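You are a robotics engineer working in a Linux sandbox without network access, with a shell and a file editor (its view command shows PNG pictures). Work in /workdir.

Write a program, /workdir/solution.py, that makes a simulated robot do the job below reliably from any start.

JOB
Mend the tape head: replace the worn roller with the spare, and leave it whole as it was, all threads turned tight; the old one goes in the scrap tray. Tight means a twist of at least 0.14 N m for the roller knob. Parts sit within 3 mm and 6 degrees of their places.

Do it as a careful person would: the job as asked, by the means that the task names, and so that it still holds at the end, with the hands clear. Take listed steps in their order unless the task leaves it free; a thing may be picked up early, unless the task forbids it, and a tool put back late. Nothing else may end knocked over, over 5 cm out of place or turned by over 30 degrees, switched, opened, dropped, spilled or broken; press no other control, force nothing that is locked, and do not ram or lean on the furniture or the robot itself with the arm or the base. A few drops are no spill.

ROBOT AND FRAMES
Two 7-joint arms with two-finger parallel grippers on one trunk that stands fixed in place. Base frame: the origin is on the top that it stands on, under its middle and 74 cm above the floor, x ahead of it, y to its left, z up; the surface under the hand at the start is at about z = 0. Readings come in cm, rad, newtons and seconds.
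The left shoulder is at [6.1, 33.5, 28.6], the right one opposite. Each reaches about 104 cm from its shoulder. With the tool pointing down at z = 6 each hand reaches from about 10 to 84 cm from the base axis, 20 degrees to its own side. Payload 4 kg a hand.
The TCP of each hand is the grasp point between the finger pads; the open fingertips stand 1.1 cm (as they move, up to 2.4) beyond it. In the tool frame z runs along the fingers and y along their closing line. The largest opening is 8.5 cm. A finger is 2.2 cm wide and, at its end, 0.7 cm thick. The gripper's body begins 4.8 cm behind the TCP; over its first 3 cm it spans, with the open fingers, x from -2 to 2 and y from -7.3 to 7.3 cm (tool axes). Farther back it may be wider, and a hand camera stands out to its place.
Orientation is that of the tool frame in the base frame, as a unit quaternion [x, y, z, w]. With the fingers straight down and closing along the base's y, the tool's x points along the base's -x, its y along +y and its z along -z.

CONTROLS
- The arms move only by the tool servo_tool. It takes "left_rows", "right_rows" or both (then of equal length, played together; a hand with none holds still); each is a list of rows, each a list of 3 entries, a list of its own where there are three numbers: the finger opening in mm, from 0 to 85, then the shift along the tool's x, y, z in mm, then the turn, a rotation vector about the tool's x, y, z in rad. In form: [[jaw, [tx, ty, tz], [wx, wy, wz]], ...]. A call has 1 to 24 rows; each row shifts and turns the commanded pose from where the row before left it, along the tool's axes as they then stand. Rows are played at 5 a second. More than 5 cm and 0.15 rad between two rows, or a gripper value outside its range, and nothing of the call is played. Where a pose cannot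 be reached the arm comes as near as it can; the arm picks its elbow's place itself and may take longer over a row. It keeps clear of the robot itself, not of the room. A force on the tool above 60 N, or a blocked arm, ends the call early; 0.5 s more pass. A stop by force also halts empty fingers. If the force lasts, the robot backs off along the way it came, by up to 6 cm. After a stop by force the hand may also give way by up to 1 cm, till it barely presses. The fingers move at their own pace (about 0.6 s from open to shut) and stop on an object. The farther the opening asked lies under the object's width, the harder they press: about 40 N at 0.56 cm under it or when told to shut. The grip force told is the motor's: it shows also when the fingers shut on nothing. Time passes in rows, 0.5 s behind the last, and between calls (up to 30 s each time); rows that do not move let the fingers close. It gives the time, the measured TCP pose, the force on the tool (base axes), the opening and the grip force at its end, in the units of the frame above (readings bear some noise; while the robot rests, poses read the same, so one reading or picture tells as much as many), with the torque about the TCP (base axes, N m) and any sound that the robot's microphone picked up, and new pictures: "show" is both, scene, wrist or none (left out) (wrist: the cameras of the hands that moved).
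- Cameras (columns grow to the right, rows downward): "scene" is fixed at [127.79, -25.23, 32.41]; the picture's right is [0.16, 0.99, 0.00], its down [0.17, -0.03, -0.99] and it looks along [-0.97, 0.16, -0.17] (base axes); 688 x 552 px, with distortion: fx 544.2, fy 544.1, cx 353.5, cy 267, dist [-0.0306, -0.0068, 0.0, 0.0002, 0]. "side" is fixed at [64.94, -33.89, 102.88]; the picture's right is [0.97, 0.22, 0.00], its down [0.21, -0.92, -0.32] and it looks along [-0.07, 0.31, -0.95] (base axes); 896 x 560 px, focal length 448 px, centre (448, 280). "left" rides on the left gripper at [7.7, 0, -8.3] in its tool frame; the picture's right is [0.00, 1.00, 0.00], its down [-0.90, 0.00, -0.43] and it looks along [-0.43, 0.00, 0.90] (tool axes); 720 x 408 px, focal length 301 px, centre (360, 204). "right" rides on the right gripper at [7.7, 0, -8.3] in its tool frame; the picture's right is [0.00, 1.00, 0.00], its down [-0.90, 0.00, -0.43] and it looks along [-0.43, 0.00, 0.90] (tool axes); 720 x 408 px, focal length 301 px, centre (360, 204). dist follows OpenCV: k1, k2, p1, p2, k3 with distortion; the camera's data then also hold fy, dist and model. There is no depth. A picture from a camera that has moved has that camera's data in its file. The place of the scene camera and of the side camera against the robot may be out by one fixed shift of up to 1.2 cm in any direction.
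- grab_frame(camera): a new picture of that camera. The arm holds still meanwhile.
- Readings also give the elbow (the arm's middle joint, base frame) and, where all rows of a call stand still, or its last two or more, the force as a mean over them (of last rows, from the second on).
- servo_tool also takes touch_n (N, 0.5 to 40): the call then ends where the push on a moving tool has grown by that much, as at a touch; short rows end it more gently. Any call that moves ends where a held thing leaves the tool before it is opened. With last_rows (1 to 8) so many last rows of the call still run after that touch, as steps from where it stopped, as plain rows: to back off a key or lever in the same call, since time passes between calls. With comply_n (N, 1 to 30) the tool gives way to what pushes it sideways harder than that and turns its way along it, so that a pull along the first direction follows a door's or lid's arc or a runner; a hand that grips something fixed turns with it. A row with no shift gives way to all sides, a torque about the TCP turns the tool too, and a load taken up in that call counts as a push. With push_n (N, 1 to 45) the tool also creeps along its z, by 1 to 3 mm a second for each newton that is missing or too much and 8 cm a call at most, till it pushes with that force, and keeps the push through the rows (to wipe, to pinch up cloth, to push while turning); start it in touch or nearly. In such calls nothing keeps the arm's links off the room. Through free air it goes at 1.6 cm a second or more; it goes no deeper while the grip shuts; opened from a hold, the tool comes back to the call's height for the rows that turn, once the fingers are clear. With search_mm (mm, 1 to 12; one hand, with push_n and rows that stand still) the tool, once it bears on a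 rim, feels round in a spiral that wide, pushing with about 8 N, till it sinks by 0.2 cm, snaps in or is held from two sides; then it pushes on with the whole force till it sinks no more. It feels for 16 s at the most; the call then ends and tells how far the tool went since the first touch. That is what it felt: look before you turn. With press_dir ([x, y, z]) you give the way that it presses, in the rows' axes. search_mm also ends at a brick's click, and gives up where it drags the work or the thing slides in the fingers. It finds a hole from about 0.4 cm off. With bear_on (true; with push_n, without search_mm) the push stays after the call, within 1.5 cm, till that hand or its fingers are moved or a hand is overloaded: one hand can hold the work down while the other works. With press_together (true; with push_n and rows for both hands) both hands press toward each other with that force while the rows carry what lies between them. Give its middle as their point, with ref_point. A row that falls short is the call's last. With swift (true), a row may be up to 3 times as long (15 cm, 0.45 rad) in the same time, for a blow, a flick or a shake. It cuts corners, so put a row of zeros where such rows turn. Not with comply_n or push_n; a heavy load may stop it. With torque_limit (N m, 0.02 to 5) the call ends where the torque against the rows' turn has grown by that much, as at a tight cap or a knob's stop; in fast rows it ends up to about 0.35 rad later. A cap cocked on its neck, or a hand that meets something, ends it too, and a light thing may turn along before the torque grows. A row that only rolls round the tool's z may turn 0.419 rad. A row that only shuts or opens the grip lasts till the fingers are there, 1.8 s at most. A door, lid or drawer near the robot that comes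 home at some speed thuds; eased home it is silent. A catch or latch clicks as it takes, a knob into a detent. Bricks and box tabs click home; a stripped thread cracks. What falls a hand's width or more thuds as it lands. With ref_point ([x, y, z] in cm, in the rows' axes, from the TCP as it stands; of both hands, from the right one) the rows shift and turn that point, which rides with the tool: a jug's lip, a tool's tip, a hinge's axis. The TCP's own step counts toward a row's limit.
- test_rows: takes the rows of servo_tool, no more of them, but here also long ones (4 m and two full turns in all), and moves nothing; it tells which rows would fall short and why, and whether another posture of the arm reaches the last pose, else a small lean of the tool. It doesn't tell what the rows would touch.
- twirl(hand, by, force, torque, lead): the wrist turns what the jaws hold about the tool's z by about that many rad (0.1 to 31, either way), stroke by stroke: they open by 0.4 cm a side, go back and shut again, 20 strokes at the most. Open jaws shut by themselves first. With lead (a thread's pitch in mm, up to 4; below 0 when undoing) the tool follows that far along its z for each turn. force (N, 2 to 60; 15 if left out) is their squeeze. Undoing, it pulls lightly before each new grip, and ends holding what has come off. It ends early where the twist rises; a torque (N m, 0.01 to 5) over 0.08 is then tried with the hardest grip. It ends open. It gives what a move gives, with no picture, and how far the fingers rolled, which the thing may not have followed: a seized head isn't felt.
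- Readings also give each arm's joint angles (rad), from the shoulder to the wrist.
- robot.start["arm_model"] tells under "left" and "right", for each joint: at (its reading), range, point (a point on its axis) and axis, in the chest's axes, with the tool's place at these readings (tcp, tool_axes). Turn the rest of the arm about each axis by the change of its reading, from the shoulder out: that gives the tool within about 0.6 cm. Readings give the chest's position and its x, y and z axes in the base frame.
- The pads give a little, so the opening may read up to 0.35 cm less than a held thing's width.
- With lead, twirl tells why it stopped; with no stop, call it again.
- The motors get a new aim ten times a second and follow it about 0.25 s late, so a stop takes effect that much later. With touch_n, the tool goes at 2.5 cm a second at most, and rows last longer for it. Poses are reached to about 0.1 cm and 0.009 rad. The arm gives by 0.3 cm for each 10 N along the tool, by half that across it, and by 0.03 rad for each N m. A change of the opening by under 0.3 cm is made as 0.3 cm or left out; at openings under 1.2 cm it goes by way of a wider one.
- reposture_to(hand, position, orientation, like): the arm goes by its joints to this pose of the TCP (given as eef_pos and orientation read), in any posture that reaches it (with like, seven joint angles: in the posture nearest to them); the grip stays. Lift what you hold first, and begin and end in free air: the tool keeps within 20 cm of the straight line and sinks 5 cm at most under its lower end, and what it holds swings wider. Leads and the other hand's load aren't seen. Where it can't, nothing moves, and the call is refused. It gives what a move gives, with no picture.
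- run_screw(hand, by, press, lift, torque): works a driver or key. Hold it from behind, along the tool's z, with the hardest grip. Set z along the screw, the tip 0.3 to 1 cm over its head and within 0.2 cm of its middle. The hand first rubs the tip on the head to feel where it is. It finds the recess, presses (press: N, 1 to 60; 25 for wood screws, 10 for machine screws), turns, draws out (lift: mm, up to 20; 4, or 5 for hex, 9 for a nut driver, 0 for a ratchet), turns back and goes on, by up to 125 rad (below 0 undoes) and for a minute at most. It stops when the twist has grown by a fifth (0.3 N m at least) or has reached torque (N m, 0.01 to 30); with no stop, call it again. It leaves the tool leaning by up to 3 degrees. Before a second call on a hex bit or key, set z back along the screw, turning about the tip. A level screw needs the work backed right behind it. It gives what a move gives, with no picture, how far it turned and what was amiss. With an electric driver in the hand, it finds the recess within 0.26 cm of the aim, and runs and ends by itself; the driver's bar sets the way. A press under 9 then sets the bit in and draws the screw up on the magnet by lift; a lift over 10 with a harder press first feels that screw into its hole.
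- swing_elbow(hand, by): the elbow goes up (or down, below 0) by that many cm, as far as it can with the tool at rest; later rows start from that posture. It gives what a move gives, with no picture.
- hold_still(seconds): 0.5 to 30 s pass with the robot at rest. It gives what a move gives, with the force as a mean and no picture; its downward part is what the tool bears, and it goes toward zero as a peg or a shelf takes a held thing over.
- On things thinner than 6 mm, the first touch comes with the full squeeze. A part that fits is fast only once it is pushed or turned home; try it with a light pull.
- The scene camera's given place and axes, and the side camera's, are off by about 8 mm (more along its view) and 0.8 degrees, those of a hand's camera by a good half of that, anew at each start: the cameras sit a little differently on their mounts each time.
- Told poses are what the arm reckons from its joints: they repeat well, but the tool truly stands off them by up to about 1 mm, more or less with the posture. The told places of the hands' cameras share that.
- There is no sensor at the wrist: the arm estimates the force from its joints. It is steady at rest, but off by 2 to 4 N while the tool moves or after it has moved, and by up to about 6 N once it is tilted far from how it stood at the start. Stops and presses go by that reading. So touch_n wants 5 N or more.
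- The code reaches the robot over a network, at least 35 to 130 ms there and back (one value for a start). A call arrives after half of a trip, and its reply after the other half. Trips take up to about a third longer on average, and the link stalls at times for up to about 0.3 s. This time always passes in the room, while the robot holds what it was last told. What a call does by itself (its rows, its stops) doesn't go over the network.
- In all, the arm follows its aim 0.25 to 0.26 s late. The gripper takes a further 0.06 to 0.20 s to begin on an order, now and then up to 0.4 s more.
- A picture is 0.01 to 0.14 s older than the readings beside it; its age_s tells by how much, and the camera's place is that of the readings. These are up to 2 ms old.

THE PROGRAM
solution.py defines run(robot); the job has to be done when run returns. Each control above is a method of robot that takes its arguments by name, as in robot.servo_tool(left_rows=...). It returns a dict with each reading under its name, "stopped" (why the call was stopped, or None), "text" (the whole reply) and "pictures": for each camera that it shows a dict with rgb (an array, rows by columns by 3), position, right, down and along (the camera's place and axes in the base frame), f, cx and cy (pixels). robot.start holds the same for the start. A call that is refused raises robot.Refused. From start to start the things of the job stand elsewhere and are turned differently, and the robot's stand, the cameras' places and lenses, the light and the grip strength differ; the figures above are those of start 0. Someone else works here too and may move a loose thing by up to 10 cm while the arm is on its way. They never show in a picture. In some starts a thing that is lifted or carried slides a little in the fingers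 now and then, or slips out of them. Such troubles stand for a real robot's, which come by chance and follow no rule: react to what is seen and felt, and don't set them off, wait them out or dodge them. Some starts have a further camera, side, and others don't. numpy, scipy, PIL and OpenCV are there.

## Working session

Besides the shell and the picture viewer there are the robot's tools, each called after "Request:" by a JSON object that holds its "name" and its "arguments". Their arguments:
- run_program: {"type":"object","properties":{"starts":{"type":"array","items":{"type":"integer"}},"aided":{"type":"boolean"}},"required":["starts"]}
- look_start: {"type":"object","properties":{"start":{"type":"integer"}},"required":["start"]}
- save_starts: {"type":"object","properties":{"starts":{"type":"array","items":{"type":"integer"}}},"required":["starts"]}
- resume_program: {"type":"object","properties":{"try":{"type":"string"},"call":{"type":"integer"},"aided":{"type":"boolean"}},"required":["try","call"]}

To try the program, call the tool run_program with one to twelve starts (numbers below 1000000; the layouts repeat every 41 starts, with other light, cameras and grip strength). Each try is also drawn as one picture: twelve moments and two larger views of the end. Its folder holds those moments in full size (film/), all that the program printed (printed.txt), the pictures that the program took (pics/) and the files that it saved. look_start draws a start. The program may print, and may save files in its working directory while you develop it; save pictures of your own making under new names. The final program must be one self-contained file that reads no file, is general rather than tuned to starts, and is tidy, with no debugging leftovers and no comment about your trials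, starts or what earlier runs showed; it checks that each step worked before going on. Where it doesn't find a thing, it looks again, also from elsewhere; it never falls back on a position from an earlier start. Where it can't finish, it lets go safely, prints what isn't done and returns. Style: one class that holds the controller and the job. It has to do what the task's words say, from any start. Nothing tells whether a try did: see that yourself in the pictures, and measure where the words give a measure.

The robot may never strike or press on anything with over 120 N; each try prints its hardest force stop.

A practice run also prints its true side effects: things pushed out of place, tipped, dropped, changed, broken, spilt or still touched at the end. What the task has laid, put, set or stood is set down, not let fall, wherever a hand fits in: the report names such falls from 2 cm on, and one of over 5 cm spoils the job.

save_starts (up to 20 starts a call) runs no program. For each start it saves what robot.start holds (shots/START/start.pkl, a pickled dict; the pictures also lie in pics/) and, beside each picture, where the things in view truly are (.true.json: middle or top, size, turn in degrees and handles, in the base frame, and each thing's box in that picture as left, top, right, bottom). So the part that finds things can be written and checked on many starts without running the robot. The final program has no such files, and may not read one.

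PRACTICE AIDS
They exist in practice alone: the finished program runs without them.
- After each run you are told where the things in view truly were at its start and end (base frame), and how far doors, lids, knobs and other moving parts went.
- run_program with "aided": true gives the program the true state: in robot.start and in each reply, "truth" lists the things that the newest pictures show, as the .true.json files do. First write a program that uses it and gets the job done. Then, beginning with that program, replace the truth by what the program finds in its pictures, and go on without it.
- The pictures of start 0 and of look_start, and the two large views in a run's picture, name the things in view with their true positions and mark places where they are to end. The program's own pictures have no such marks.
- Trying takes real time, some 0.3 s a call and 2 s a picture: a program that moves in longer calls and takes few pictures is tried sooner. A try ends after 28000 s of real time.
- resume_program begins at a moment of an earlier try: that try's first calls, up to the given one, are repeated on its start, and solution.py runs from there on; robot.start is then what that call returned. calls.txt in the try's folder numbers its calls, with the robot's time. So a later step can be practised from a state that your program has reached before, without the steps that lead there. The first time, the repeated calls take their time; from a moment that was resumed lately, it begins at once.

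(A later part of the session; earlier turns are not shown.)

Request:
{"name": "run_program", "arguments": {"starts": [205,247,289,331,373,415,457,499,541,583,625,667]}}

```text
start 205: the program ran to its end; ended at 670 s after 252 calls; force stops 0; side effects: none; picture: runs/033_start205/film.png
truly, at the start (base frame, cm): spare middle [59.8, -21.2, 2.5], turned 30.0 degrees; wiping roller middle [58.5, -9.0, 4.3], turned 0.0 degrees; roller knob middle [41.5, -9.0, 7.8], turned 0.0 degrees; roller knob middle [58.5, -9.0, 7.8], turned 0.0 degrees; worn roller middle [41.5, -9.0, 4.3], turned 0.0 degrees; scrap tray top [19.8, 1.0, 0.4], turned 29.0 degrees; tape head leaflet middle [53.6, 25.3, 13.3], turned 11.0 degrees; scrap tray middle [19.8, 1.0, 1.5], turned 29.0 degrees
truly, at the end (base frame, cm): spare middle [41.5, -9.0, 4.3], turned 45.0 degrees; wiping roller middle [58.5, -9.0, 4.3], turned 0.0 degrees; roller knob middle [41.5, -9.0, 7.8], turned -50.0 degrees; roller knob middle [58.5, -9.0, 7.8], turned 0.0 degrees; worn roller middle [19.9, 0.9, 2.9], turned 39.0 degrees; scrap tray top [19.8, 1.0, 0.4], turned 29.0 degrees
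fit_spare: stopped in row 5 (right hand): the held thing left the tool; the commanded pose is now the measured one
The knob held a twist of at least 0.28 N m.
The tape head is mended.

start 247: the program ran to its end; ended at 620 s after 218 calls; force stops 0; side effects: none; picture: runs/033_start247/film.png
truly, at the start (base frame, cm): spare middle [65.7, -19.8, 2.5], turned -148.0 degrees; wiping roller middle [63.5, -9.0, 4.3], turned 0.0 degrees; roller knob middle [46.5, -9.0, 7.8], turned 0.0 degrees; roller knob middle [63.5, -9.0, 7.8], turned 0.0 degrees; worn roller middle [46.5, -9.0, 4.3], turned 0.0 degrees; scrap tray top [25.5, 0.7, 0.4], turned 29.0 degrees; tape head leaflet middle [60.4, 19.3, 13.3], turned -3.0 degrees; scrap tray middle [25.5, 0.7, 1.5], turned 29.0 degrees
truly, at the end (base frame, cm): spare middle [46.5, -9.0, 4.3], turned -130.0 degrees; wiping roller middle [63.5, -9.0, 4.3], turned 0.0 degrees; roller knob middle [46.5, -9.0, 7.8], turned -49.0 degrees; roller knob middle [63.5, -9.0, 7.8], turned 0.0 degrees; worn roller middle [25.1, 0.1, 2.9], turned 41.0 degrees; scrap tray top [25.5, 0.7, 0.4], turned 29.0 degrees
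The knob held a twist of at least 0.28 N m.
The tape head is mended.

start 289: the program ran to its end; ended at 614 s after 212 calls; force stops 0; side effects: none; picture: runs/033_start289/film.png
truly, at the start (base frame, cm): spare middle [73.3, -12.4, 2.5], turned -69.0 degrees; wiping roller middle [63.5, -14.0, 4.3], turned 0.0 degrees; roller knob middle [46.5, -14.0, 7.8], turned 0.0 degrees; roller knob middle [63.5, -14.0, 7.8], turned 0.0 degrees; worn roller middle [46.5, -14.0, 4.3], turned 0.0 degrees; scrap tray top [22.2, -14.7, 0.4], turned -21.0 degrees; tape head leaflet middle [63.8, 21.8, 13.3], turned 6.0 degrees; scrap tray middle [22.2, -14.7, 1.5], turned -21.0 degrees
truly, at the end (base frame, cm): spare middle [46.5, -14.1, 4.3], turned -58.0 degrees; wiping roller middle [63.5, -14.0, 4.3], turned 0.0 degrees; roller knob middle [46.5, -14.0, 7.8], turned -44.0 degrees; roller knob middle [63.5, -14.0, 7.8], turned 0.0 degrees; worn roller middle [22.0, -15.1, 2.9], turned 29.0 degrees; scrap tray top [22.2, -14.7, 0.4], turned -21.0 degrees
The knob held a twist of at least 0.30 N m.
The tape head is mended.

start 331: the program ran to its end; ended at 634 s after 208 calls; force stops 0; side effects: none; picture: runs/033_start331/film.png
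truly, at the start (base frame, cm): spare middle [64.3, -16.1, 2.5], turned 7.0 degrees; wiping roller middle [73.5, -14.0, 4.3], turned 0.0 degrees; roller knob middle [56.5, -14.0, 7.8], turned 0.0 degrees; roller knob middle [73.5, -14.0, 7.8], turned 0.0 degrees; worn roller middle [56.5, -14.0, 4.3], turned 0.0 degrees; scrap tray top [39.8, -4.2, 0.4], turned -17.0 degrees; tape head leaflet middle [69.2, 22.7, 13.3], turned 4.0 degrees; scrap tray middle [39.8, -4.2, 1.5], turned -17.0 degrees
truly, at the end (base frame, cm): spare middle [56.5, -14.1, 4.3], turned 12.0 degrees; wiping roller middle [73.5, -14.0, 4.3], turned 0.0 degrees; roller knob middle [56.5, -14.0, 7.8], turned -56.0 degrees; roller knob middle [73.5, -14.0, 7.8], turned 0.0 degrees; worn roller middle [38.9, -4.1, 2.9], turned 21.0 degrees; scrap tray top [39.8, -4.2, 0.4], turned -17.0 degrees
The knob held a twist of at least 0.33 N m.
The tape head is mended.

start 373: the program ran to its end; ended at 657 s after 254 calls; force stops 0; side effects: none; picture: runs/033_start373/film.png
truly, at the start (base frame, cm): spare middle [56.6, -23.1, 2.5], turned 19.0 degrees; wiping roller middle [63.5, -14.0, 4.3], turned 0.0 degrees; roller knob middle [46.5, -14.0, 7.8], turned 0.0 degrees; roller knob middle [63.5, -14.0, 7.8], turned 0.0 degrees; worn roller middle [46.5, -14.0, 4.3], turned 0.0 degrees; scrap tray top [27.6, -7.6, 0.4], turned 9.0 degrees; tape head leaflet middle [56.3, 14.9, 13.3], turned -11.0 degrees; scrap tray middle [27.6, -7.6, 1.5], turned 9.0 degrees
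truly, at the end (base frame, cm): spare middle [46.5, -14.0, 4.3], turned 42.0 degrees; wiping roller middle [63.5, -14.0, 4.3], turned 0.0 degrees; roller knob middle [46.5, -14.0, 7.8], turned -56.0 degrees; roller knob middle [63.5, -14.0, 7.8], turned 0.0 degrees; worn roller middle [26.9, -8.0, 2.9], turned 25.0 degrees; scrap tray top [27.6, -7.6, 0.4], turned 9.0 degrees
fit_spare: stopped in row 4 (right hand): the held thing left the tool; the commanded pose is now the measured one
The knob held a twist of at least 0.30 N m.
The tape head is mended.

start 415: the program ran to its end; ended at 661 s after 252 calls; force stops 0; side effects: none; picture: runs/033_start415/film.png
truly, at the start (base frame, cm): spare middle [88.7, -10.3, 2.5], turned 98.0 degrees; wiping roller middle [63.5, -14.0, 4.3], turned 0.0 degrees; roller knob middle [46.5, -14.0, 7.8], turned 0.0 degrees; roller knob middle [63.5, -14.0, 7.8], turned 0.0 degrees; worn roller middle [46.5, -14.0, 4.3], turned 0.0 degrees; scrap tray top [28.2, -7.4, 0.4], turned -22.0 degrees; tape head leaflet middle [54.6, 18.5, 13.3], turned 15.0 degrees; scrap tray middle [28.2, -7.4, 1.5], turned -22.0 degrees
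truly, at the end (base frame, cm): spare middle [46.5, -13.9, 4.3], turned 100.0 degrees; wiping roller middle [63.5, -14.0, 4.3], turned 0.0 degrees; roller knob middle [46.5, -14.0, 7.8], turned -24.0 degrees; roller knob middle [63.5, -14.0, 7.8], turned 0.0 degrees; worn roller middle [28.0, -8.0, 2.9], turned 23.0 degrees; scrap tray top [28.2, -7.4, 0.4], turned -22.0 degrees
fit_spare: stopped in row 8 (right hand): the held thing left the tool; the commanded pose is now the measured one
The knob held a twist of at least 0.34 N m.
The tape head is mended.

start 457: the program ran to its end; ended at 632 s after 240 calls; force stops 0; side effects: none; picture: runs/033_start457/film.png
truly, at the start (base frame, cm): spare middle [70.2, -2.1, 2.5], turned -71.0 degrees; wiping roller middle [63.5, -14.0, 4.3], turned 0.0 degrees; roller knob middle [46.5, -14.0, 7.8], turned 0.0 degrees; roller knob middle [63.5, -14.0, 7.8], turned 0.0 degrees; worn roller middle [46.5, -14.0, 4.3], turned 0.0 degrees; scrap tray top [33.3, -16.2, 0.4], turned -1.0 degrees; tape head leaflet middle [59.2, 20.4, 13.3], turned 5.0 degrees; scrap tray middle [33.3, -16.2, 1.5], turned -1.0 degrees
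truly, at the end (base frame, cm): spare middle [46.5, -14.0, 4.3], turned -72.0 degrees; wiping roller middle [63.5, -14.0, 4.3], turned 0.0 degrees; roller knob middle [46.5, -14.0, 7.8], turned -33.0 degrees; roller knob middle [63.5, -14.0, 7.8], turned 0.0 degrees; worn roller middle [33.0, -17.0, 2.9], turned 17.0 degrees; scrap tray top [33.3, -16.2, 0.4], turned -1.0 degrees
The knob held a twist of at least 0.29 N m.
The tape head is mended.

start 499: the program ran to its end; ended at 651 s after 215 calls; force stops 0; side effects: none; picture: runs/033_start499/film.png
truly, at the start (base frame, cm): spare middle [23.3, 12.8, 2.5], turned 123.0 degrees; wiping roller middle [41.5, 9.0, 4.3], turned 180.0 degrees; roller knob middle [58.5, 9.0, 7.8], turned 180.0 degrees; roller knob middle [41.5, 9.0, 7.8], turned 180.0 degrees; worn roller middle [58.5, 9.0, 4.3], turned 180.0 degrees; scrap tray top [75.5, 11.7, 0.4], turned -161.0 degrees; tape head leaflet middle [62.7, -20.9, 13.3], turned -167.0 degrees
truly, at the end (base frame, cm): spare middle [58.5, 8.9, 4.3], turned 148.0 degrees; wiping roller middle [41.5, 9.0, 4.3], turned 180.0 degrees; roller knob middle [58.5, 9.0, 7.8], turned 92.0 degrees; roller knob middle [41.5, 9.0, 7.8], turned 180.0 degrees; worn roller middle [76.0, 12.1, 2.9], turned -172.0 degrees; scrap tray top [75.5, 11.7, 0.4], turned -161.0 degrees
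The knob held a twist of at least 0.32 N m.
The tape head is mended.

start 541: the program ran to its end; ended at 642 s after 212 calls; force stops 0; side effects: none; picture: runs/033_start541/film.png
truly, at the start (base frame, cm): spare middle [76.0, -6.5, 2.5], turned -90.0 degrees; wiping roller middle [68.5, -9.0, 4.3], turned 0.0 degrees; roller knob middle [51.5, -9.0, 7.8], turned 0.0 degrees; roller knob middle [68.5, -9.0, 7.8], turned 0.0 degrees; worn roller middle [51.5, -9.0, 4.3], turned 0.0 degrees; scrap tray top [26.4, -1.6, 0.4], turned -8.0 degrees; tape head leaflet middle [57.1, 21.2, 13.3], turned -14.0 degrees; scrap tray middle [26.4, -1.6, 1.5], turned -8.0 degrees
truly, at the end (base frame, cm): spare middle [51.5, -9.0, 4.3], turned -77.0 degrees; wiping roller middle [68.5, -9.0, 4.3], turned 0.0 degrees; roller knob middle [51.5, -9.0, 7.8], turned -52.0 degrees; roller knob middle [68.5, -9.0, 7.8], turned 0.0 degrees; worn roller middle [25.9, -2.0, 2.9], turned 29.0 degrees; scrap tray top [26.4, -1.6, 0.4], turned -8.0 degrees
The knob held a twist of at least 0.37 N m.
The tape head is mended.

start 583: the program ran to its end; ended at 659 s after 221 calls; force stops 0; side effects: none; picture: runs/033_start583/film.png
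truly, at the start (base frame, cm): spare middle [23.9, 1.2, 2.5], turned -19.0 degrees; wiping roller middle [41.5, 9.0, 4.3], turned -180.0 degrees; roller knob middle [58.5, 9.0, 7.8], turned 180.0 degrees; roller knob middle [41.5, 9.0, 7.8], turned 180.0 degrees; worn roller middle [58.5, 9.0, 4.3], turned 180.0 degrees; scrap tray top [72.9, 3.2, 0.4], turned -148.0 degrees; tape head leaflet middle [63.0, -22.9, 13.3], turned -178.0 degrees; scrap tray middle [72.9, 3.2, 1.5], turned -148.0 degrees
truly, at the end (base frame, cm): spare middle [58.5, 9.1, 4.3], turned 17.0 degrees; wiping roller middle [41.5, 9.0, 4.3], turned -180.0 degrees; roller knob middle [58.5, 9.0, 7.8], turned 120.0 degrees; roller knob middle [41.5, 9.0, 7.8], turned 180.0 degrees; worn roller middle [73.0, 3.0, 2.9], turned -179.0 degrees; scrap tray top [72.9, 3.2, 0.4], turned -148.0 degrees
The knob held a twist of at least 0.31 N m.
The tape head is mended.

start 625: the program ran to its end; ended at 679 s after 253 calls; force stops 0; side effects: none; picture: runs/033_start625/film.png
truly, at the start (base frame, cm): spare middle [79.8, -13.6, 2.5], turned -95.0 degrees; wiping roller middle [68.5, -14.0, 4.3], turned 0.0 degrees; roller knob middle [51.5, -14.0, 7.8], turned 0.0 degrees; roller knob middle [68.5, -14.0, 7.8], turned 0.0 degrees; worn roller middle [51.5, -14.0, 4.3], turned 0.0 degrees; scrap tray top [29.8, -15.9, 0.4], turned 31.0 degrees; scrap tray middle [29.8, -15.9, 1.5], turned 31.0 degrees; tape head leaflet middle [64.0, 14.4, 13.3], turned -4.0 degrees
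truly, at the end (base frame, cm): spare middle [51.6, -14.0, 4.3], turned -83.0 degrees; wiping roller middle [68.5, -14.0, 4.3], turned 0.0 degrees; roller knob middle [51.5, -14.0, 7.8], turned -35.0 degrees; roller knob middle [68.5, -14.0, 7.8], turned 0.0 degrees; worn roller middle [28.9, -15.9, 2.9], turned 48.0 degrees; scrap tray top [29.8, -15.9, 0.4], turned 31.0 degrees
The knob held a twist of at least 0.30 N m.
The tape head is mended.

start 667: the program ran to its end; ended at 639 s after 216 calls; force stops 0; side effects: none; picture: runs/033_start667/film.png
truly, at the start (base frame, cm): spare middle [22.9, 10.3, 2.5], turned 12.0 degrees; wiping roller middle [41.5, 9.0, 4.3], turned 180.0 degrees; roller knob middle [58.5, 9.0, 7.8], turned 180.0 degrees; roller knob middle [41.5, 9.0, 7.8], turned 180.0 degrees; worn roller middle [58.5, 9.0, 4.3], turned 180.0 degrees; scrap tray top [78.7, -0.2, 0.4], turned 177.0 degrees; tape head leaflet middle [61.6, -22.2, 13.3], turned -177.0 degrees; scrap tray middle [78.7, -0.2, 1.5], turned 177.0 degrees
truly, at the end (base frame, cm): spare middle [58.5, 8.9, 4.3], turned 41.0 degrees; wiping roller middle [41.5, 9.0, 4.3], turned 180.0 degrees; roller knob middle [58.5, 9.0, 7.8], turned 108.0 degrees; roller knob middle [41.5, 9.0, 7.8], turned 180.0 degrees; worn roller middle [78.9, 0.0, 2.9], turned 151.0 degrees; scrap tray top [78.7, -0.1, 0.4], turned 177.0 degrees
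The knob held a twist of at least 0.33 N m.
The tape head is mended.
```

Request:
{"name": "run_program", "arguments": {"starts": [832,833,835,837,839,841,843,845,847,849,851,853]}}

```text
start 832: the program ran to its end; ended at 677 s after 255 calls; force stops 0; side effects: none; picture: runs/034_start832/film.png
truly, at the start (base frame, cm): spare middle [96.6, -4.4, 2.5], turned -31.0 degrees; wiping roller middle [68.5, -9.0, 4.3], turned 0.0 degrees; roller knob middle [51.5, -9.0, 7.8], turned 0.0 degrees; roller knob middle [68.5, -9.0, 7.8], turned 0.0 degrees; worn roller middle [51.5, -9.0, 4.3], turned 0.0 degrees; scrap tray top [36.6, -3.1, 0.4], turned -36.0 degrees; tape head leaflet middle [58.9, 24.6, 13.3], turned -15.0 degrees; scrap tray middle [36.6, -3.1, 1.5], turned -36.0 degrees
truly, at the end (base frame, cm): spare middle [51.5, -9.0, 4.3], turned -17.0 degrees; wiping roller middle [68.5, -9.0, 4.3], turned 0.0 degrees; roller knob middle [51.5, -9.0, 7.8], turned -35.0 degrees; roller knob middle [68.5, -9.0, 7.8], turned 0.0 degrees; worn roller middle [36.0, -3.0, 2.9], turned 17.0 degrees; scrap tray top [36.6, -3.1, 0.4], turned -36.0 degrees
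The knob held a twist of at least 0.49 N m.
The tape head is mended.

start 833: the program ran to its end; ended at 649 s after 212 calls; force stops 0; side effects: none; picture: runs/034_start833/film.png
truly, at the start (base frame, cm): spare middle [45.3, 8.9, 2.5], turned 15.0 degrees; wiping roller middle [51.5, 9.0, 4.3], turned 180.0 degrees; roller knob middle [68.5, 9.0, 7.8], turned 180.0 degrees; roller knob middle [51.5, 9.0, 7.8], turned 180.0 degrees; worn roller middle [68.5, 9.0, 4.3], turned 180.0 degrees; scrap tray top [88.5, -1.8, 0.4], turned 172.0 degrees; tape head leaflet middle [67.7, -27.2, 13.3], turned 167.0 degrees
truly, at the end (base frame, cm): spare middle [68.6, 9.0, 4.3], turned 26.0 degrees; wiping roller middle [51.5, 9.0, 4.3], turned 180.0 degrees; roller knob middle [68.5, 9.0, 7.8], turned 109.0 degrees; roller knob middle [51.5, 9.0, 7.8], turned 180.0 degrees; worn roller middle [89.0, -2.1, 2.9], turned 144.0 degrees; scrap tray top [88.5, -1.8, 0.4], turned 172.0 degrees
The knob held a twist of at least 0.29 N m.
The tape head is mended.

start 835: the program ran to its end; ended at 641 s after 215 calls; force stops 0; side effects: none; picture: runs/034_start835/film.png
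truly, at the start (base frame, cm): spare middle [71.8, -21.2, 2.5], turned 63.0 degrees; wiping roller middle [68.5, -14.0, 4.3], turned 0.0 degrees; roller knob middle [51.5, -14.0, 7.8], turned 0.0 degrees; roller knob middle [68.5, -14.0, 7.8], turned 0.0 degrees; worn roller middle [51.5, -14.0, 4.3], turned 0.0 degrees; scrap tray top [27.4, -5.6, 0.4], turned 1.0 degrees; tape head leaflet middle [61.9, 15.6, 13.3], turned 2.0 degrees; scrap tray middle [27.4, -5.6, 1.5], turned 1.0 degrees
truly, at the end (base frame, cm): spare middle [51.5, -14.0, 4.3], turned 98.0 degrees; wiping roller middle [68.5, -14.0, 4.3], turned 0.0 degrees; roller knob middle [51.5, -14.0, 7.8], turned 114.0 degrees; roller knob middle [68.5, -14.0, 7.8], turned 0.0 degrees; worn roller middle [27.1, -5.9, 2.9], turned 29.0 degrees; scrap tray top [27.4, -5.6, 0.4], turned 1.0 degrees
The knob held a twist of at least 0.29 N m.
The tape head is mended.

start 837: the program ran to its end; ended at 632 s after 203 calls; force stops 0; side effects: none; picture: runs/034_start837/film.png
truly, at the start (base frame, cm): spare middle [65.1, -15.7, 2.5], turned 166.0 degrees; wiping roller middle [73.5, -9.0, 4.3], turned 0.0 degrees; roller knob middle [56.5, -9.0, 7.8], turned 0.0 degrees; roller knob middle [73.5, -9.0, 7.8], turned 0.0 degrees; worn roller middle [56.5, -9.0, 4.3], turned 0.0 degrees; scrap tray top [39.4, -7.5, 0.4], turned 33.0 degrees; scrap tray middle [39.4, -7.5, 1.5], turned 33.0 degrees
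truly, at the end (base frame, cm): spare middle [56.5, -9.1, 4.3], turned -178.0 degrees; wiping roller middle [73.5, -9.0, 4.3], turned 0.0 degrees; roller knob middle [56.5, -9.0, 7.8], turned -54.0 degrees; roller knob middle [73.5, -9.0, 7.8], turned 0.0 degrees; worn roller middle [39.0, -7.9, 2.9], turned 46.0 degrees; scrap tray top [39.4, -7.5, 0.4], turned 33.0 degrees
The knob held a twist of at least 0.38 N m.
The tape head is mended.

start 839: the program ran to its end; ended at 657 s after 257 calls; force stops 0; side effects: none; picture: runs/034_start839/film.png
truly, at the start (base frame, cm): spare middle [7.7, -11.0, 2.5], turned -47.0 degrees; wiping roller middle [21.0, -8.5, 4.3], turned -90.0 degrees; roller knob middle [21.0, 8.5, 7.8], turned -90.0 degrees; roller knob middle [21.0, -8.5, 7.8], turned -90.0 degrees; worn roller middle [21.0, 8.5, 4.3], turned -90.0 degrees; scrap tray top [22.7, 26.4, 0.4], turned -92.0 degrees; tape head leaflet middle [50.6, -6.0, 13.3], turned -105.0 degrees; scrap tray middle [22.7, 26.4, 1.5], turned -92.0 degrees
truly, at the end (base frame, cm): spare middle [21.0, 8.5, 4.3], turned -80.0 degrees; wiping roller middle [21.0, -8.5, 4.3], turned -90.0 degrees; roller knob middle [21.0, 8.5, 7.8], turned -147.0 degrees; roller knob middle [21.0, -8.5, 7.8], turned -90.0 degrees; worn roller middle [23.0, 26.0, 2.9], turned -110.0 degrees; scrap tray top [22.7, 26.5, 0.4], turned -92.0 degrees; tape head leaflet middle [50.6, -6.0, 13.3], turned -105.0 degrees
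The knob held a twist of at least 0.32 N m.
The tape head is mended.

start 841: the program ran to its end; ended at 630 s after 209 calls; force stops 0; side effects: none; picture: runs/034_start841/film.png
truly, at the start (base frame, cm): spare middle [66.7, -25.7, 2.5], turned 52.0 degrees; wiping roller middle [68.5, -9.0, 4.3], turned 0.0 degrees; roller knob middle [51.5, -9.0, 7.8], turned 0.0 degrees; roller knob middle [68.5, -9.0, 7.8], turned 0.0 degrees; worn roller middle [51.5, -9.0, 4.3], turned 0.0 degrees; scrap tray top [27.3, 5.1, 0.4], turned -3.0 degrees; scrap tray middle [27.3, 5.1, 1.5], turned -3.0 degrees; tape head leaflet middle [67.0, 26.8, 13.3], turned -13.0 degrees
truly, at the end (base frame, cm): spare middle [51.5, -9.0, 4.3], turned 73.0 degrees; wiping roller middle [68.5, -9.0, 4.3], turned 0.0 degrees; roller knob middle [51.5, -9.0, 7.8], turned -50.0 degrees; roller knob middle [68.5, -9.0, 7.8], turned 0.0 degrees; worn roller middle [26.9, 4.9, 2.9], turned 33.0 degrees; scrap tray top [27.3, 5.1, 0.4], turned -3.0 degrees
The knob held a twist of at least 0.40 N m.
The tape head is mended.

start 843: the program ran to its end; ended at 683 s after 253 calls; force stops 0; side effects: none; picture: runs/034_start843/film.png
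truly, at the start (base frame, cm): spare middle [84.8, -9.5, 2.5], turned 48.0 degrees; wiping roller middle [63.5, -9.0, 4.3], turned 0.0 degrees; roller knob middle [46.5, -9.0, 7.8], turned 0.0 degrees; roller knob middle [63.5, -9.0, 7.8], turned 0.0 degrees; worn roller middle [46.5, -9.0, 4.3], turned 0.0 degrees; scrap tray top [22.1, 6.4, 0.4], turned 31.0 degrees; scrap tray middle [22.1, 6.4, 1.5], turned 31.0 degrees; tape head leaflet middle [62.5, 24.6, 13.3], turned -2.0 degrees
truly, at the end (base frame, cm): spare middle [46.5, -9.0, 4.3], turned 68.0 degrees; wiping roller middle [63.5, -9.0, 4.3], turned 0.0 degrees; roller knob middle [46.5, -9.0, 7.8], turned -50.0 degrees; roller knob middle [63.5, -9.0, 7.8], turned 0.0 degrees; worn roller middle [22.0, 6.1, 2.9], turned 43.0 degrees; scrap tray top [22.1, 6.4, 0.4], turned 31.0 degrees
The knob held a twist of at least 0.37 N m.
The tape head is mended.

start 845: the program ran to its end; ended at 649 s after 209 calls; force stops 0; side effects: none; picture: runs/034_start845/film.png
truly, at the start (base frame, cm): spare middle [56.5, 18.5, 2.5], turned 127.0 degrees; wiping roller middle [41.5, 9.0, 4.3], turned -180.0 degrees; roller knob middle [58.5, 9.0, 7.8], turned 180.0 degrees; roller knob middle [41.5, 9.0, 7.8], turned 180.0 degrees; worn roller middle [58.5, 9.0, 4.3], turned 180.0 degrees; scrap tray top [73.9, 12.5, 0.4], turned 168.0 degrees; tape head leaflet middle [58.0, -23.3, 13.3], turned 172.0 degrees
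truly, at the end (base frame, cm): spare middle [58.5, 8.9, 4.3], turned 117.0 degrees; wiping roller middle [41.5, 9.0, 4.3], turned -180.0 degrees; roller knob middle [58.5, 9.0, 7.8], turned 132.0 degrees; roller knob middle [41.5, 9.0, 7.8], turned 180.0 degrees; worn roller middle [73.9, 12.0, 2.9], turned 147.0 degrees; scrap tray top [73.9, 12.5, 0.4], turned 168.0 degrees
The knob held a twist of at least 0.29 N m.
The tape head is mended.

start 847: the program ran to its end; ended at 637 s after 201 calls; force stops 0; side effects: none; picture: runs/034_start847/film.png
truly, at the start (base frame, cm): spare middle [62.4, -13.5, 2.5], turned 137.0 degrees; wiping roller middle [68.5, -9.0, 4.3], turned 0.0 degrees; roller knob middle [51.5, -9.0, 7.8], turned 0.0 degrees; roller knob middle [68.5, -9.0, 7.8], turned 0.0 degrees; worn roller middle [51.5, -9.0, 4.3], turned 0.0 degrees; scrap tray top [33.6, -10.8, 0.4], turned -14.0 degrees; tape head leaflet middle [64.2, 19.7, 13.3], turned -18.0 degrees; scrap tray middle [33.6, -10.8, 1.5], turned -14.0 degrees
truly, at the end (base frame, cm): spare middle [51.5, -9.1, 4.3], turned 146.0 degrees; wiping roller middle [68.5, -9.0, 4.3], turned 0.0 degrees; roller knob middle [51.5, -9.0, 7.8], turned -51.0 degrees; roller knob middle [68.5, -9.0, 7.8], turned 0.0 degrees; worn roller middle [33.0, -10.9, 2.9], turned 15.0 degrees; scrap tray top [33.7, -10.8, 0.4], turned -14.0 degrees
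The knob held a twist of at least 0.34 N m.
The tape head is mended.

start 849: the program ran to its end; ended at 628 s after 207 calls; force stops 0; side effects: none; picture: runs/034_start849/film.png
truly, at the start (base frame, cm): spare middle [74.1, -14.8, 2.5], turned -4.0 degrees; wiping roller middle [68.5, -9.0, 4.3], turned 0.0 degrees; roller knob middle [51.5, -9.0, 7.8], turned 0.0 degrees; roller knob middle [68.5, -9.0, 7.8], turned 0.0 degrees; worn roller middle [51.5, -9.0, 4.3], turned 0.0 degrees; scrap tray top [26.1, 0.1, 0.4], turned 22.0 degrees; scrap tray middle [26.1, 0.1, 1.5], turned 22.0 degrees; tape head leaflet middle [68.4, 24.7, 13.3], turned -1.0 degrees
truly, at the end (base frame, cm): spare middle [51.5, -9.0, 4.3], turned 20.0 degrees; wiping roller middle [68.5, -9.0, 4.3], turned 0.0 degrees; roller knob middle [51.5, -9.0, 7.8], turned -53.0 degrees; roller knob middle [68.5, -9.0, 7.8], turned 0.0 degrees; worn roller middle [26.0, -0.1, 2.9], turned 41.0 degrees; scrap tray top [26.1, 0.1, 0.4], turned 22.0 degrees
The knob held a twist of at least 0.31 N m.
The tape head is mended.

start 851: the program ran to its end; ended at 694 s after 259 calls; force stops 0; side effects: none; picture: runs/034_start851/film.png
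truly, at the start (base frame, cm): spare middle [78.7, -8.3, 2.5], turned 115.0 degrees; wiping roller middle [68.5, -9.0, 4.3], turned 0.0 degrees; roller knob middle [51.5, -9.0, 7.8], turned 0.0 degrees; roller knob middle [68.5, -9.0, 7.8], turned 0.0 degrees; worn roller middle [51.5, -9.0, 4.3], turned 0.0 degrees; scrap tray top [31.5, -3.1, 0.4], turned 3.0 degrees; tape head leaflet middle [53.8, 19.8, 13.3], turned 9.0 degrees; scrap tray middle [31.5, -3.1, 1.5], turned 3.0 degrees
truly, at the end (base frame, cm): spare middle [51.5, -8.9, 4.3], turned 133.0 degrees; wiping roller middle [68.5, -9.0, 4.3], turned 0.0 degrees; roller knob middle [51.5, -9.0, 7.8], turned -52.0 degrees; roller knob middle [68.5, -9.0, 7.8], turned 0.0 degrees; worn roller middle [31.1, -3.9, 2.9], turned 21.0 degrees; scrap tray top [31.5, -3.1, 0.4], turned 3.0 degrees
The knob held a twist of at least 0.32 N m.
The tape head is mended.

start 853: the program ran to its end; ended at 678 s after 258 calls; force stops 0; side effects: none; picture: runs/034_start853/film.png
truly, at the start (base frame, cm): spare middle [9.1, -22.3, 2.5], turned -91.0 degrees; wiping roller middle [21.0, -8.5, 4.3], turned -90.0 degrees; roller knob middle [21.0, 8.5, 7.8], turned -90.0 degrees; roller knob middle [21.0, -8.5, 7.8], turned -90.0 degrees; worn roller middle [21.0, 8.5, 4.3], turned -90.0 degrees; scrap tray top [27.5, 31.5, 0.4], turned -104.0 degrees; tape head leaflet middle [56.2, 11.1, 13.3], turned -106.0 degrees; scrap tray middle [27.5, 31.5, 1.5], turned -104.0 degrees
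truly, at the end (base frame, cm): spare middle [21.0, 8.5, 4.3], turned -99.0 degrees; wiping roller middle [21.0, -8.5, 4.3], turned -90.0 degrees; roller knob middle [21.0, 8.5, 7.8], turned -162.0 degrees; roller knob middle [21.0, -8.5, 7.8], turned -90.0 degrees; worn roller middle [27.1, 31.1, 2.9], turned -128.0 degrees; scrap tray top [27.5, 31.5, 0.4], turned -104.0 degrees
The knob held a twist of at least 0.28 N m.
The tape head is mended.
```

Request:
{"name": "run_program", "arguments": {"starts": [855,857,858,859,860]}}

```text
start 855: the program ran to its end; ended at 651 s after 205 calls; force stops 0; side effects: none; picture: runs/035_start855/film.png
truly, at the start (base frame, cm): spare middle [53.1, 15.8, 2.5], turned 28.0 degrees; wiping roller middle [41.5, 9.0, 4.3], turned 180.0 degrees; roller knob middle [58.5, 9.0, 7.8], turned 180.0 degrees; roller knob middle [41.5, 9.0, 7.8], turned 180.0 degrees; worn roller middle [58.5, 9.0, 4.3], turned 180.0 degrees; scrap tray top [81.2, 9.9, 0.4], turned 168.0 degrees; tape head leaflet middle [59.4, -24.3, 13.3], turned -162.0 degrees
truly, at the end (base frame, cm): spare middle [58.6, 9.0, 4.3], turned 23.0 degrees; wiping roller middle [41.5, 9.0, 4.3], turned 180.0 degrees; roller knob middle [58.5, 9.0, 7.8], turned 114.0 degrees; roller knob middle [41.5, 9.0, 7.8], turned 180.0 degrees; worn roller middle [80.9, 9.9, 2.9], turned 136.0 degrees; scrap tray top [81.2, 9.9, 0.4], turned 168.0 degrees
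The knob held a twist of at least 0.30 N m.
The tape head is mended.

start 857: the program ran to its end; ended at 660 s after 234 calls; force stops 0; side effects: none; picture: runs/035_start857/film.png
truly, at the start (base frame, cm): spare middle [55.5, -21.0, 2.5], turned -7.0 degrees; wiping roller middle [68.5, -14.0, 4.3], turned 0.0 degrees; roller knob middle [51.5, -14.0, 7.8], turned 0.0 degrees; roller knob middle [68.5, -14.0, 7.8], turned 0.0 degrees; worn roller middle [51.5, -14.0, 4.3], turned 0.0 degrees; scrap tray top [36.3, -2.2, 0.4], turned 19.0 degrees; scrap tray middle [36.3, -2.2, 1.5], turned 19.0 degrees; tape head leaflet middle [71.8, 21.4, 13.3], turned -2.0 degrees
truly, at the end (base frame, cm): spare middle [51.5, -13.9, 4.3], turned 4.0 degrees; wiping roller middle [68.5, -14.0, 4.3], turned 0.0 degrees; roller knob middle [51.5, -14.0, 7.8], turned -41.0 degrees; roller knob middle [68.5, -14.0, 7.8], turned 0.0 degrees; worn roller middle [36.0, -2.8, 2.9], turned 39.0 degrees; scrap tray top [36.3, -2.2, 0.4], turned 19.0 degrees
The knob held a twist of at least 0.34 N m.
The tape head is mended.

start 858: the program ran to its end; ended at 644 s after 210 calls; force stops 0; side effects: none; picture: runs/035_start858/film.png
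truly, at the start (base frame, cm): spare middle [63.2, -15.7, 2.5], turned -98.0 degrees; wiping roller middle [68.5, -9.0, 4.3], turned 0.0 degrees; roller knob middle [51.5, -9.0, 7.8], turned 0.0 degrees; roller knob middle [68.5, -9.0, 7.8], turned 0.0 degrees; worn roller middle [51.5, -9.0, 4.3], turned 0.0 degrees; scrap tray top [37.6, -0.2, 0.4], turned 0.0 degrees; scrap tray middle [37.6, -0.2, 1.5], turned 0.0 degrees; tape head leaflet middle [67.7, 27.2, 13.3], turned -17.0 degrees
truly, at the end (base frame, cm): spare middle [51.5, -9.0, 4.3], turned -87.0 degrees; wiping roller middle [68.5, -9.0, 4.3], turned 0.0 degrees; roller knob middle [51.5, -9.0, 7.8], turned -52.0 degrees; roller knob middle [68.5, -9.0, 7.8], turned 0.0 degrees; worn roller middle [36.9, 0.0, 2.9], turned 19.0 degrees; scrap tray top [37.6, -0.2, 0.4], turned 0.0 degrees
The knob held a twist of at least 0.28 N m.
The tape head is mended.

start 859: the program ran to its end; ended at 640 s after 231 calls; force stops 0; side effects: none; picture: runs/035_start859/film.png
truly, at the start (base frame, cm): spare middle [28.5, -17.8, 2.5], turned -128.0 degrees; wiping roller middle [21.0, -8.5, 4.3], turned -90.0 degrees; roller knob middle [21.0, 8.5, 7.8], turned -90.0 degrees; roller knob middle [21.0, -8.5, 7.8], turned -90.0 degrees; worn roller middle [21.0, 8.5, 4.3], turned -90.0 degrees; scrap tray top [24.8, 22.6, 0.4], turned -74.0 degrees; tape head leaflet middle [55.7, -5.1, 13.3], turned -71.0 degrees; scrap tray middle [24.8, 22.6, 1.5], turned -74.0 degrees
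truly, at the end (base frame, cm): spare middle [21.0, 8.5, 4.3], turned -95.0 degrees; wiping roller middle [21.0, -8.5, 4.3], turned -90.0 degrees; roller knob middle [21.0, 8.5, 7.8], turned -130.0 degrees; roller knob middle [21.0, -8.5, 7.8], turned -90.0 degrees; worn roller middle [25.0, 22.1, 2.9], turned -95.0 degrees; scrap tray top [24.8, 22.6, 0.4], turned -74.0 degrees; tape head leaflet middle [55.7, -5.1, 13.3], turned -71.0 degrees
The knob held a twist of at least 0.29 N m.
The tape head is mended.

start 860: the program ran to its end; ended at 837 s after 400 calls; force stops 0; side effects: none; picture: runs/035_start860/film.png
truly, at the start (base frame, cm): spare middle [43.3, 20.1, 2.5], turned -160.0 degrees; wiping roller middle [41.5, 9.0, 4.3], turned 180.0 degrees; roller knob middle [58.5, 9.0, 7.8], turned 180.0 degrees; roller knob middle [41.5, 9.0, 7.8], turned 180.0 degrees; worn roller middle [58.5, 9.0, 4.3], turned 180.0 degrees; scrap tray top [75.9, 16.3, 0.4], turned -158.0 degrees; tape head leaflet middle [58.9, -19.7, 13.3], turned -174.0 degrees
truly, at the end (base frame, cm): spare middle [58.5, 8.9, 4.3], turned -165.0 degrees; wiping roller middle [41.5, 9.0, 4.3], turned 180.0 degrees; roller knob middle [58.5, 9.0, 7.8], turned 120.0 degrees; roller knob middle [41.5, 9.0, 7.8], turned 180.0 degrees; worn roller middle [75.0, 15.9, 2.9], turned -176.0 degrees; scrap tray top [75.9, 16.3, 0.4], turned -158.0 degrees
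fit_knob: the knob is not tight
fit_knob: the knob is not tight
fit_knob: the knob is not tight
The knob held a twist of at least 0.25 N m.
The tape head is mended.
```

```bash
cd /workdir && cmp main.py solution.py && echo same; cat runs/035_start860/printed.txt; awk '{print}' runs/035_start860/calls.txt | sed -n '170,400p' | awk '{printf "%s:%s:%s  ", $1,$2,$4} END{print ""}'
```

```text
same
fit_knob: the knob is not tight
fit_knob: the knob is not tight
fit_knob: the knob is not tight
The knob held a twist of at least 0.25 N m.
The tape head is mended.
170:420.8:grab_frame  171:423.9:servo_tool  172:424.7:servo_tool  173:425.0:grab_frame  174:426.2:servo_tool  175:427.3:servo_tool  176:428.6:servo_tool  177:429.6:servo_tool  178:430.7:servo_tool  179:430.8:grab_frame  180:431.0:test_rows  181:435.4:servo_tool  182:435.4:grab_frame  183:437.1:servo_tool  184:437.2:grab_frame  185:438.9:servo_tool  186:444.0:servo_tool  187:446.2:servo_tool  188:447.6:servo_tool  189:450.9:servo_tool  190:510.2:twirl  191:511.8:servo_tool  192:571.1:twirl  193:572.7:servo_tool  194:615.2:twirl  195:618.6:servo_tool  196:619.3:servo_tool  197:621.0:servo_tool  198:621.8:servo_tool  199:622.6:servo_tool  200:623.3:servo_tool  201:624.1:servo_tool  202:624.9:servo_tool  203:625.6:servo_tool  204:626.4:servo_tool  205:627.2:servo_tool  206:628.0:servo_tool  207:628.7:servo_tool  208:629.5:servo_tool  209:630.3:servo_tool  210:631.0:servo_tool  211:631.8:servo_tool  212:632.6:servo_tool  213:633.5:servo_tool  214:634.2:servo_tool  215:635.0:servo_tool  216:635.8:servo_tool  217:636.6:servo_tool  218:637.3:servo_tool  219:638.1:servo_tool  220:638.9:servo_tool  221:639.6:servo_tool  222:640.4:servo_tool  223:641.2:servo_tool  224:642.0:servo_tool  225:642.7:servo_tool  226:643.5:servo_tool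  227:644.3:servo_tool  228:645.5:servo_tool  229:646.8:servo_tool  230:647.0:test_rows  231:649.9:servo_tool  232:650.0:grab_frame  233:650.1:test_rows  234:651.7:servo_tool  235:651.8:grab_frame  236:653.5:hold_still  237:654.3:servo_tool  238:654.4:test_rows  239:656.0:servo_tool  240:656.0:grab_frame  241:656.2:test_rows  242:657.8:servo_tool  243:657.8:grab_frame  244:659.3:servo_tool  245:659.4:test_rows  246:660.7:servo_tool  247:663.3:servo_tool  248:664.3:servo_tool  249:675.9:twirl  250:676.9:servo_tool  251:677.6:servo_tool  252:679.5:servo_tool  253:680.3:servo_tool  254:681.0:servo_tool  255:681.8:servo_tool  256:682.6:servo_tool  257:683.4:servo_tool  258:684.1:servo_tool  259:685.0:servo_tool  260:685.8:servo_tool  261:686.5:servo_tool  262:687.3:servo_tool  263:688.1:servo_tool  264:688.9:servo_tool  265:689.6:servo_tool  266:690.4:servo_tool  267:691.4:servo_tool  268:692.1:servo_tool  269:692.9:servo_tool  270:693.7:servo_tool  271:694.4:servo_tool  272:695.2:servo_tool  273:696.0:servo_tool  274:696.8:servo_tool  275:697.5:servo_tool  276:698.3:servo_tool  277:699.1:servo_tool  278:699.9:servo_tool  279:700.6:servo_tool  280:701.4:servo_tool  281:702.2:servo_tool  282:702.9:servo_tool  283:704.1:servo_tool  284:705.5:servo_tool  285:705.6:test_rows  286:708.6:servo_tool  287:708.7:grab_frame  288:708.8:test_rows  289:710.4:servo_tool  290:710.5:grab_frame  291:712.2:hold_still  292:712.3:test_rows  293:713.9:servo_tool  294:714.0:grab_frame  295:714.1:test_rows  296:715.7:servo_tool  297:715.7:grab_frame  298:717.2:servo_tool  299:717.3:test_rows  300:718.7:servo_tool  301:721.5:servo_tool  302:722.4:servo_tool  303:734.2:twirl  304:735.4:servo_tool  305:737.5:servo_tool  306:738.2:servo_tool  307:739.0:servo_tool  308:739.8:servo_tool  309:741.3:servo_tool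  310:742.8:servo_tool  311:743.6:servo_tool  312:744.4:servo_tool  313:745.1:servo_tool  314:745.9:servo_tool  315:746.7:servo_tool  316:747.4:servo_tool  317:748.2:servo_tool  318:749.0:servo_tool  319:749.8:servo_tool  320:750.5:servo_tool  321:751.3:servo_tool  322:752.1:servo_tool  323:752.9:servo_tool  324:753.6:servo_tool  325:754.4:servo_tool  326:755.1:servo_tool  327:755.9:servo_tool  328:756.7:servo_tool  329:757.5:servo_tool  330:758.2:servo_tool  331:759.0:servo_tool  332:759.8:servo_tool  333:760.5:servo_tool  334:761.3:servo_tool  335:762.1:servo_tool  336:764.9:servo_tool  337:766.2:servo_tool  338:766.4:test_rows  339:769.3:servo_tool  340:769.4:grab_frame  341:769.5:test_rows  342:771.1:servo_tool  343:771.2:grab_frame  344:772.9:hold_still  345:773.0:test_rows  346:774.6:servo_tool  347:774.6:grab_frame  348:774.8:test_rows  349:776.4:servo_tool  350:776.5:grab_frame  351:778.0:servo_tool  352:778.0:test_rows  353:779.4:servo_tool  354:782.2:servo_tool  355:783.1:servo_tool  356:795.1:twirl  357:796.4:servo_tool  358:798.3:servo_tool  359:799.0:servo_tool  360:799.8:servo_tool  361:800.6:servo_tool  362:801.4:servo_tool  363:802.1:servo_tool  364:802.9:servo_tool  365:803.6:servo_tool  366:804.4:servo_tool  367:805.2:servo_tool  368:806.0:servo_tool  369:807.5:servo_tool  370:808.2:servo_tool  371:809.0:servo_tool  372:809.8:servo_tool  373:810.7:servo_tool  374:811.4:servo_tool  375:812.2:servo_tool  376:813.0:servo_tool  377:813.8:servo_tool  378:814.5:servo_tool  379:815.3:servo_tool  380:816.1:servo_tool  381:816.8:servo_tool  382:817.6:servo_tool  383:818.4:servo_tool  384:819.1:servo_tool  385:819.9:servo_tool  386:820.7:servo_tool  387:821.5:servo_tool  388:822.2:servo_tool  389:824.4:servo_tool  390:825.7:servo_tool  391:825.9:test_rows  392:828.9:servo_tool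  393:828.9:grab_frame  394:829.1:test_rows  395:830.6:servo_tool  396:830.7:grab_frame  397:832.4:hold_still  398:833.2:servo_tool  399:833.3:test_rows  400:837.2:servo_tool  
```

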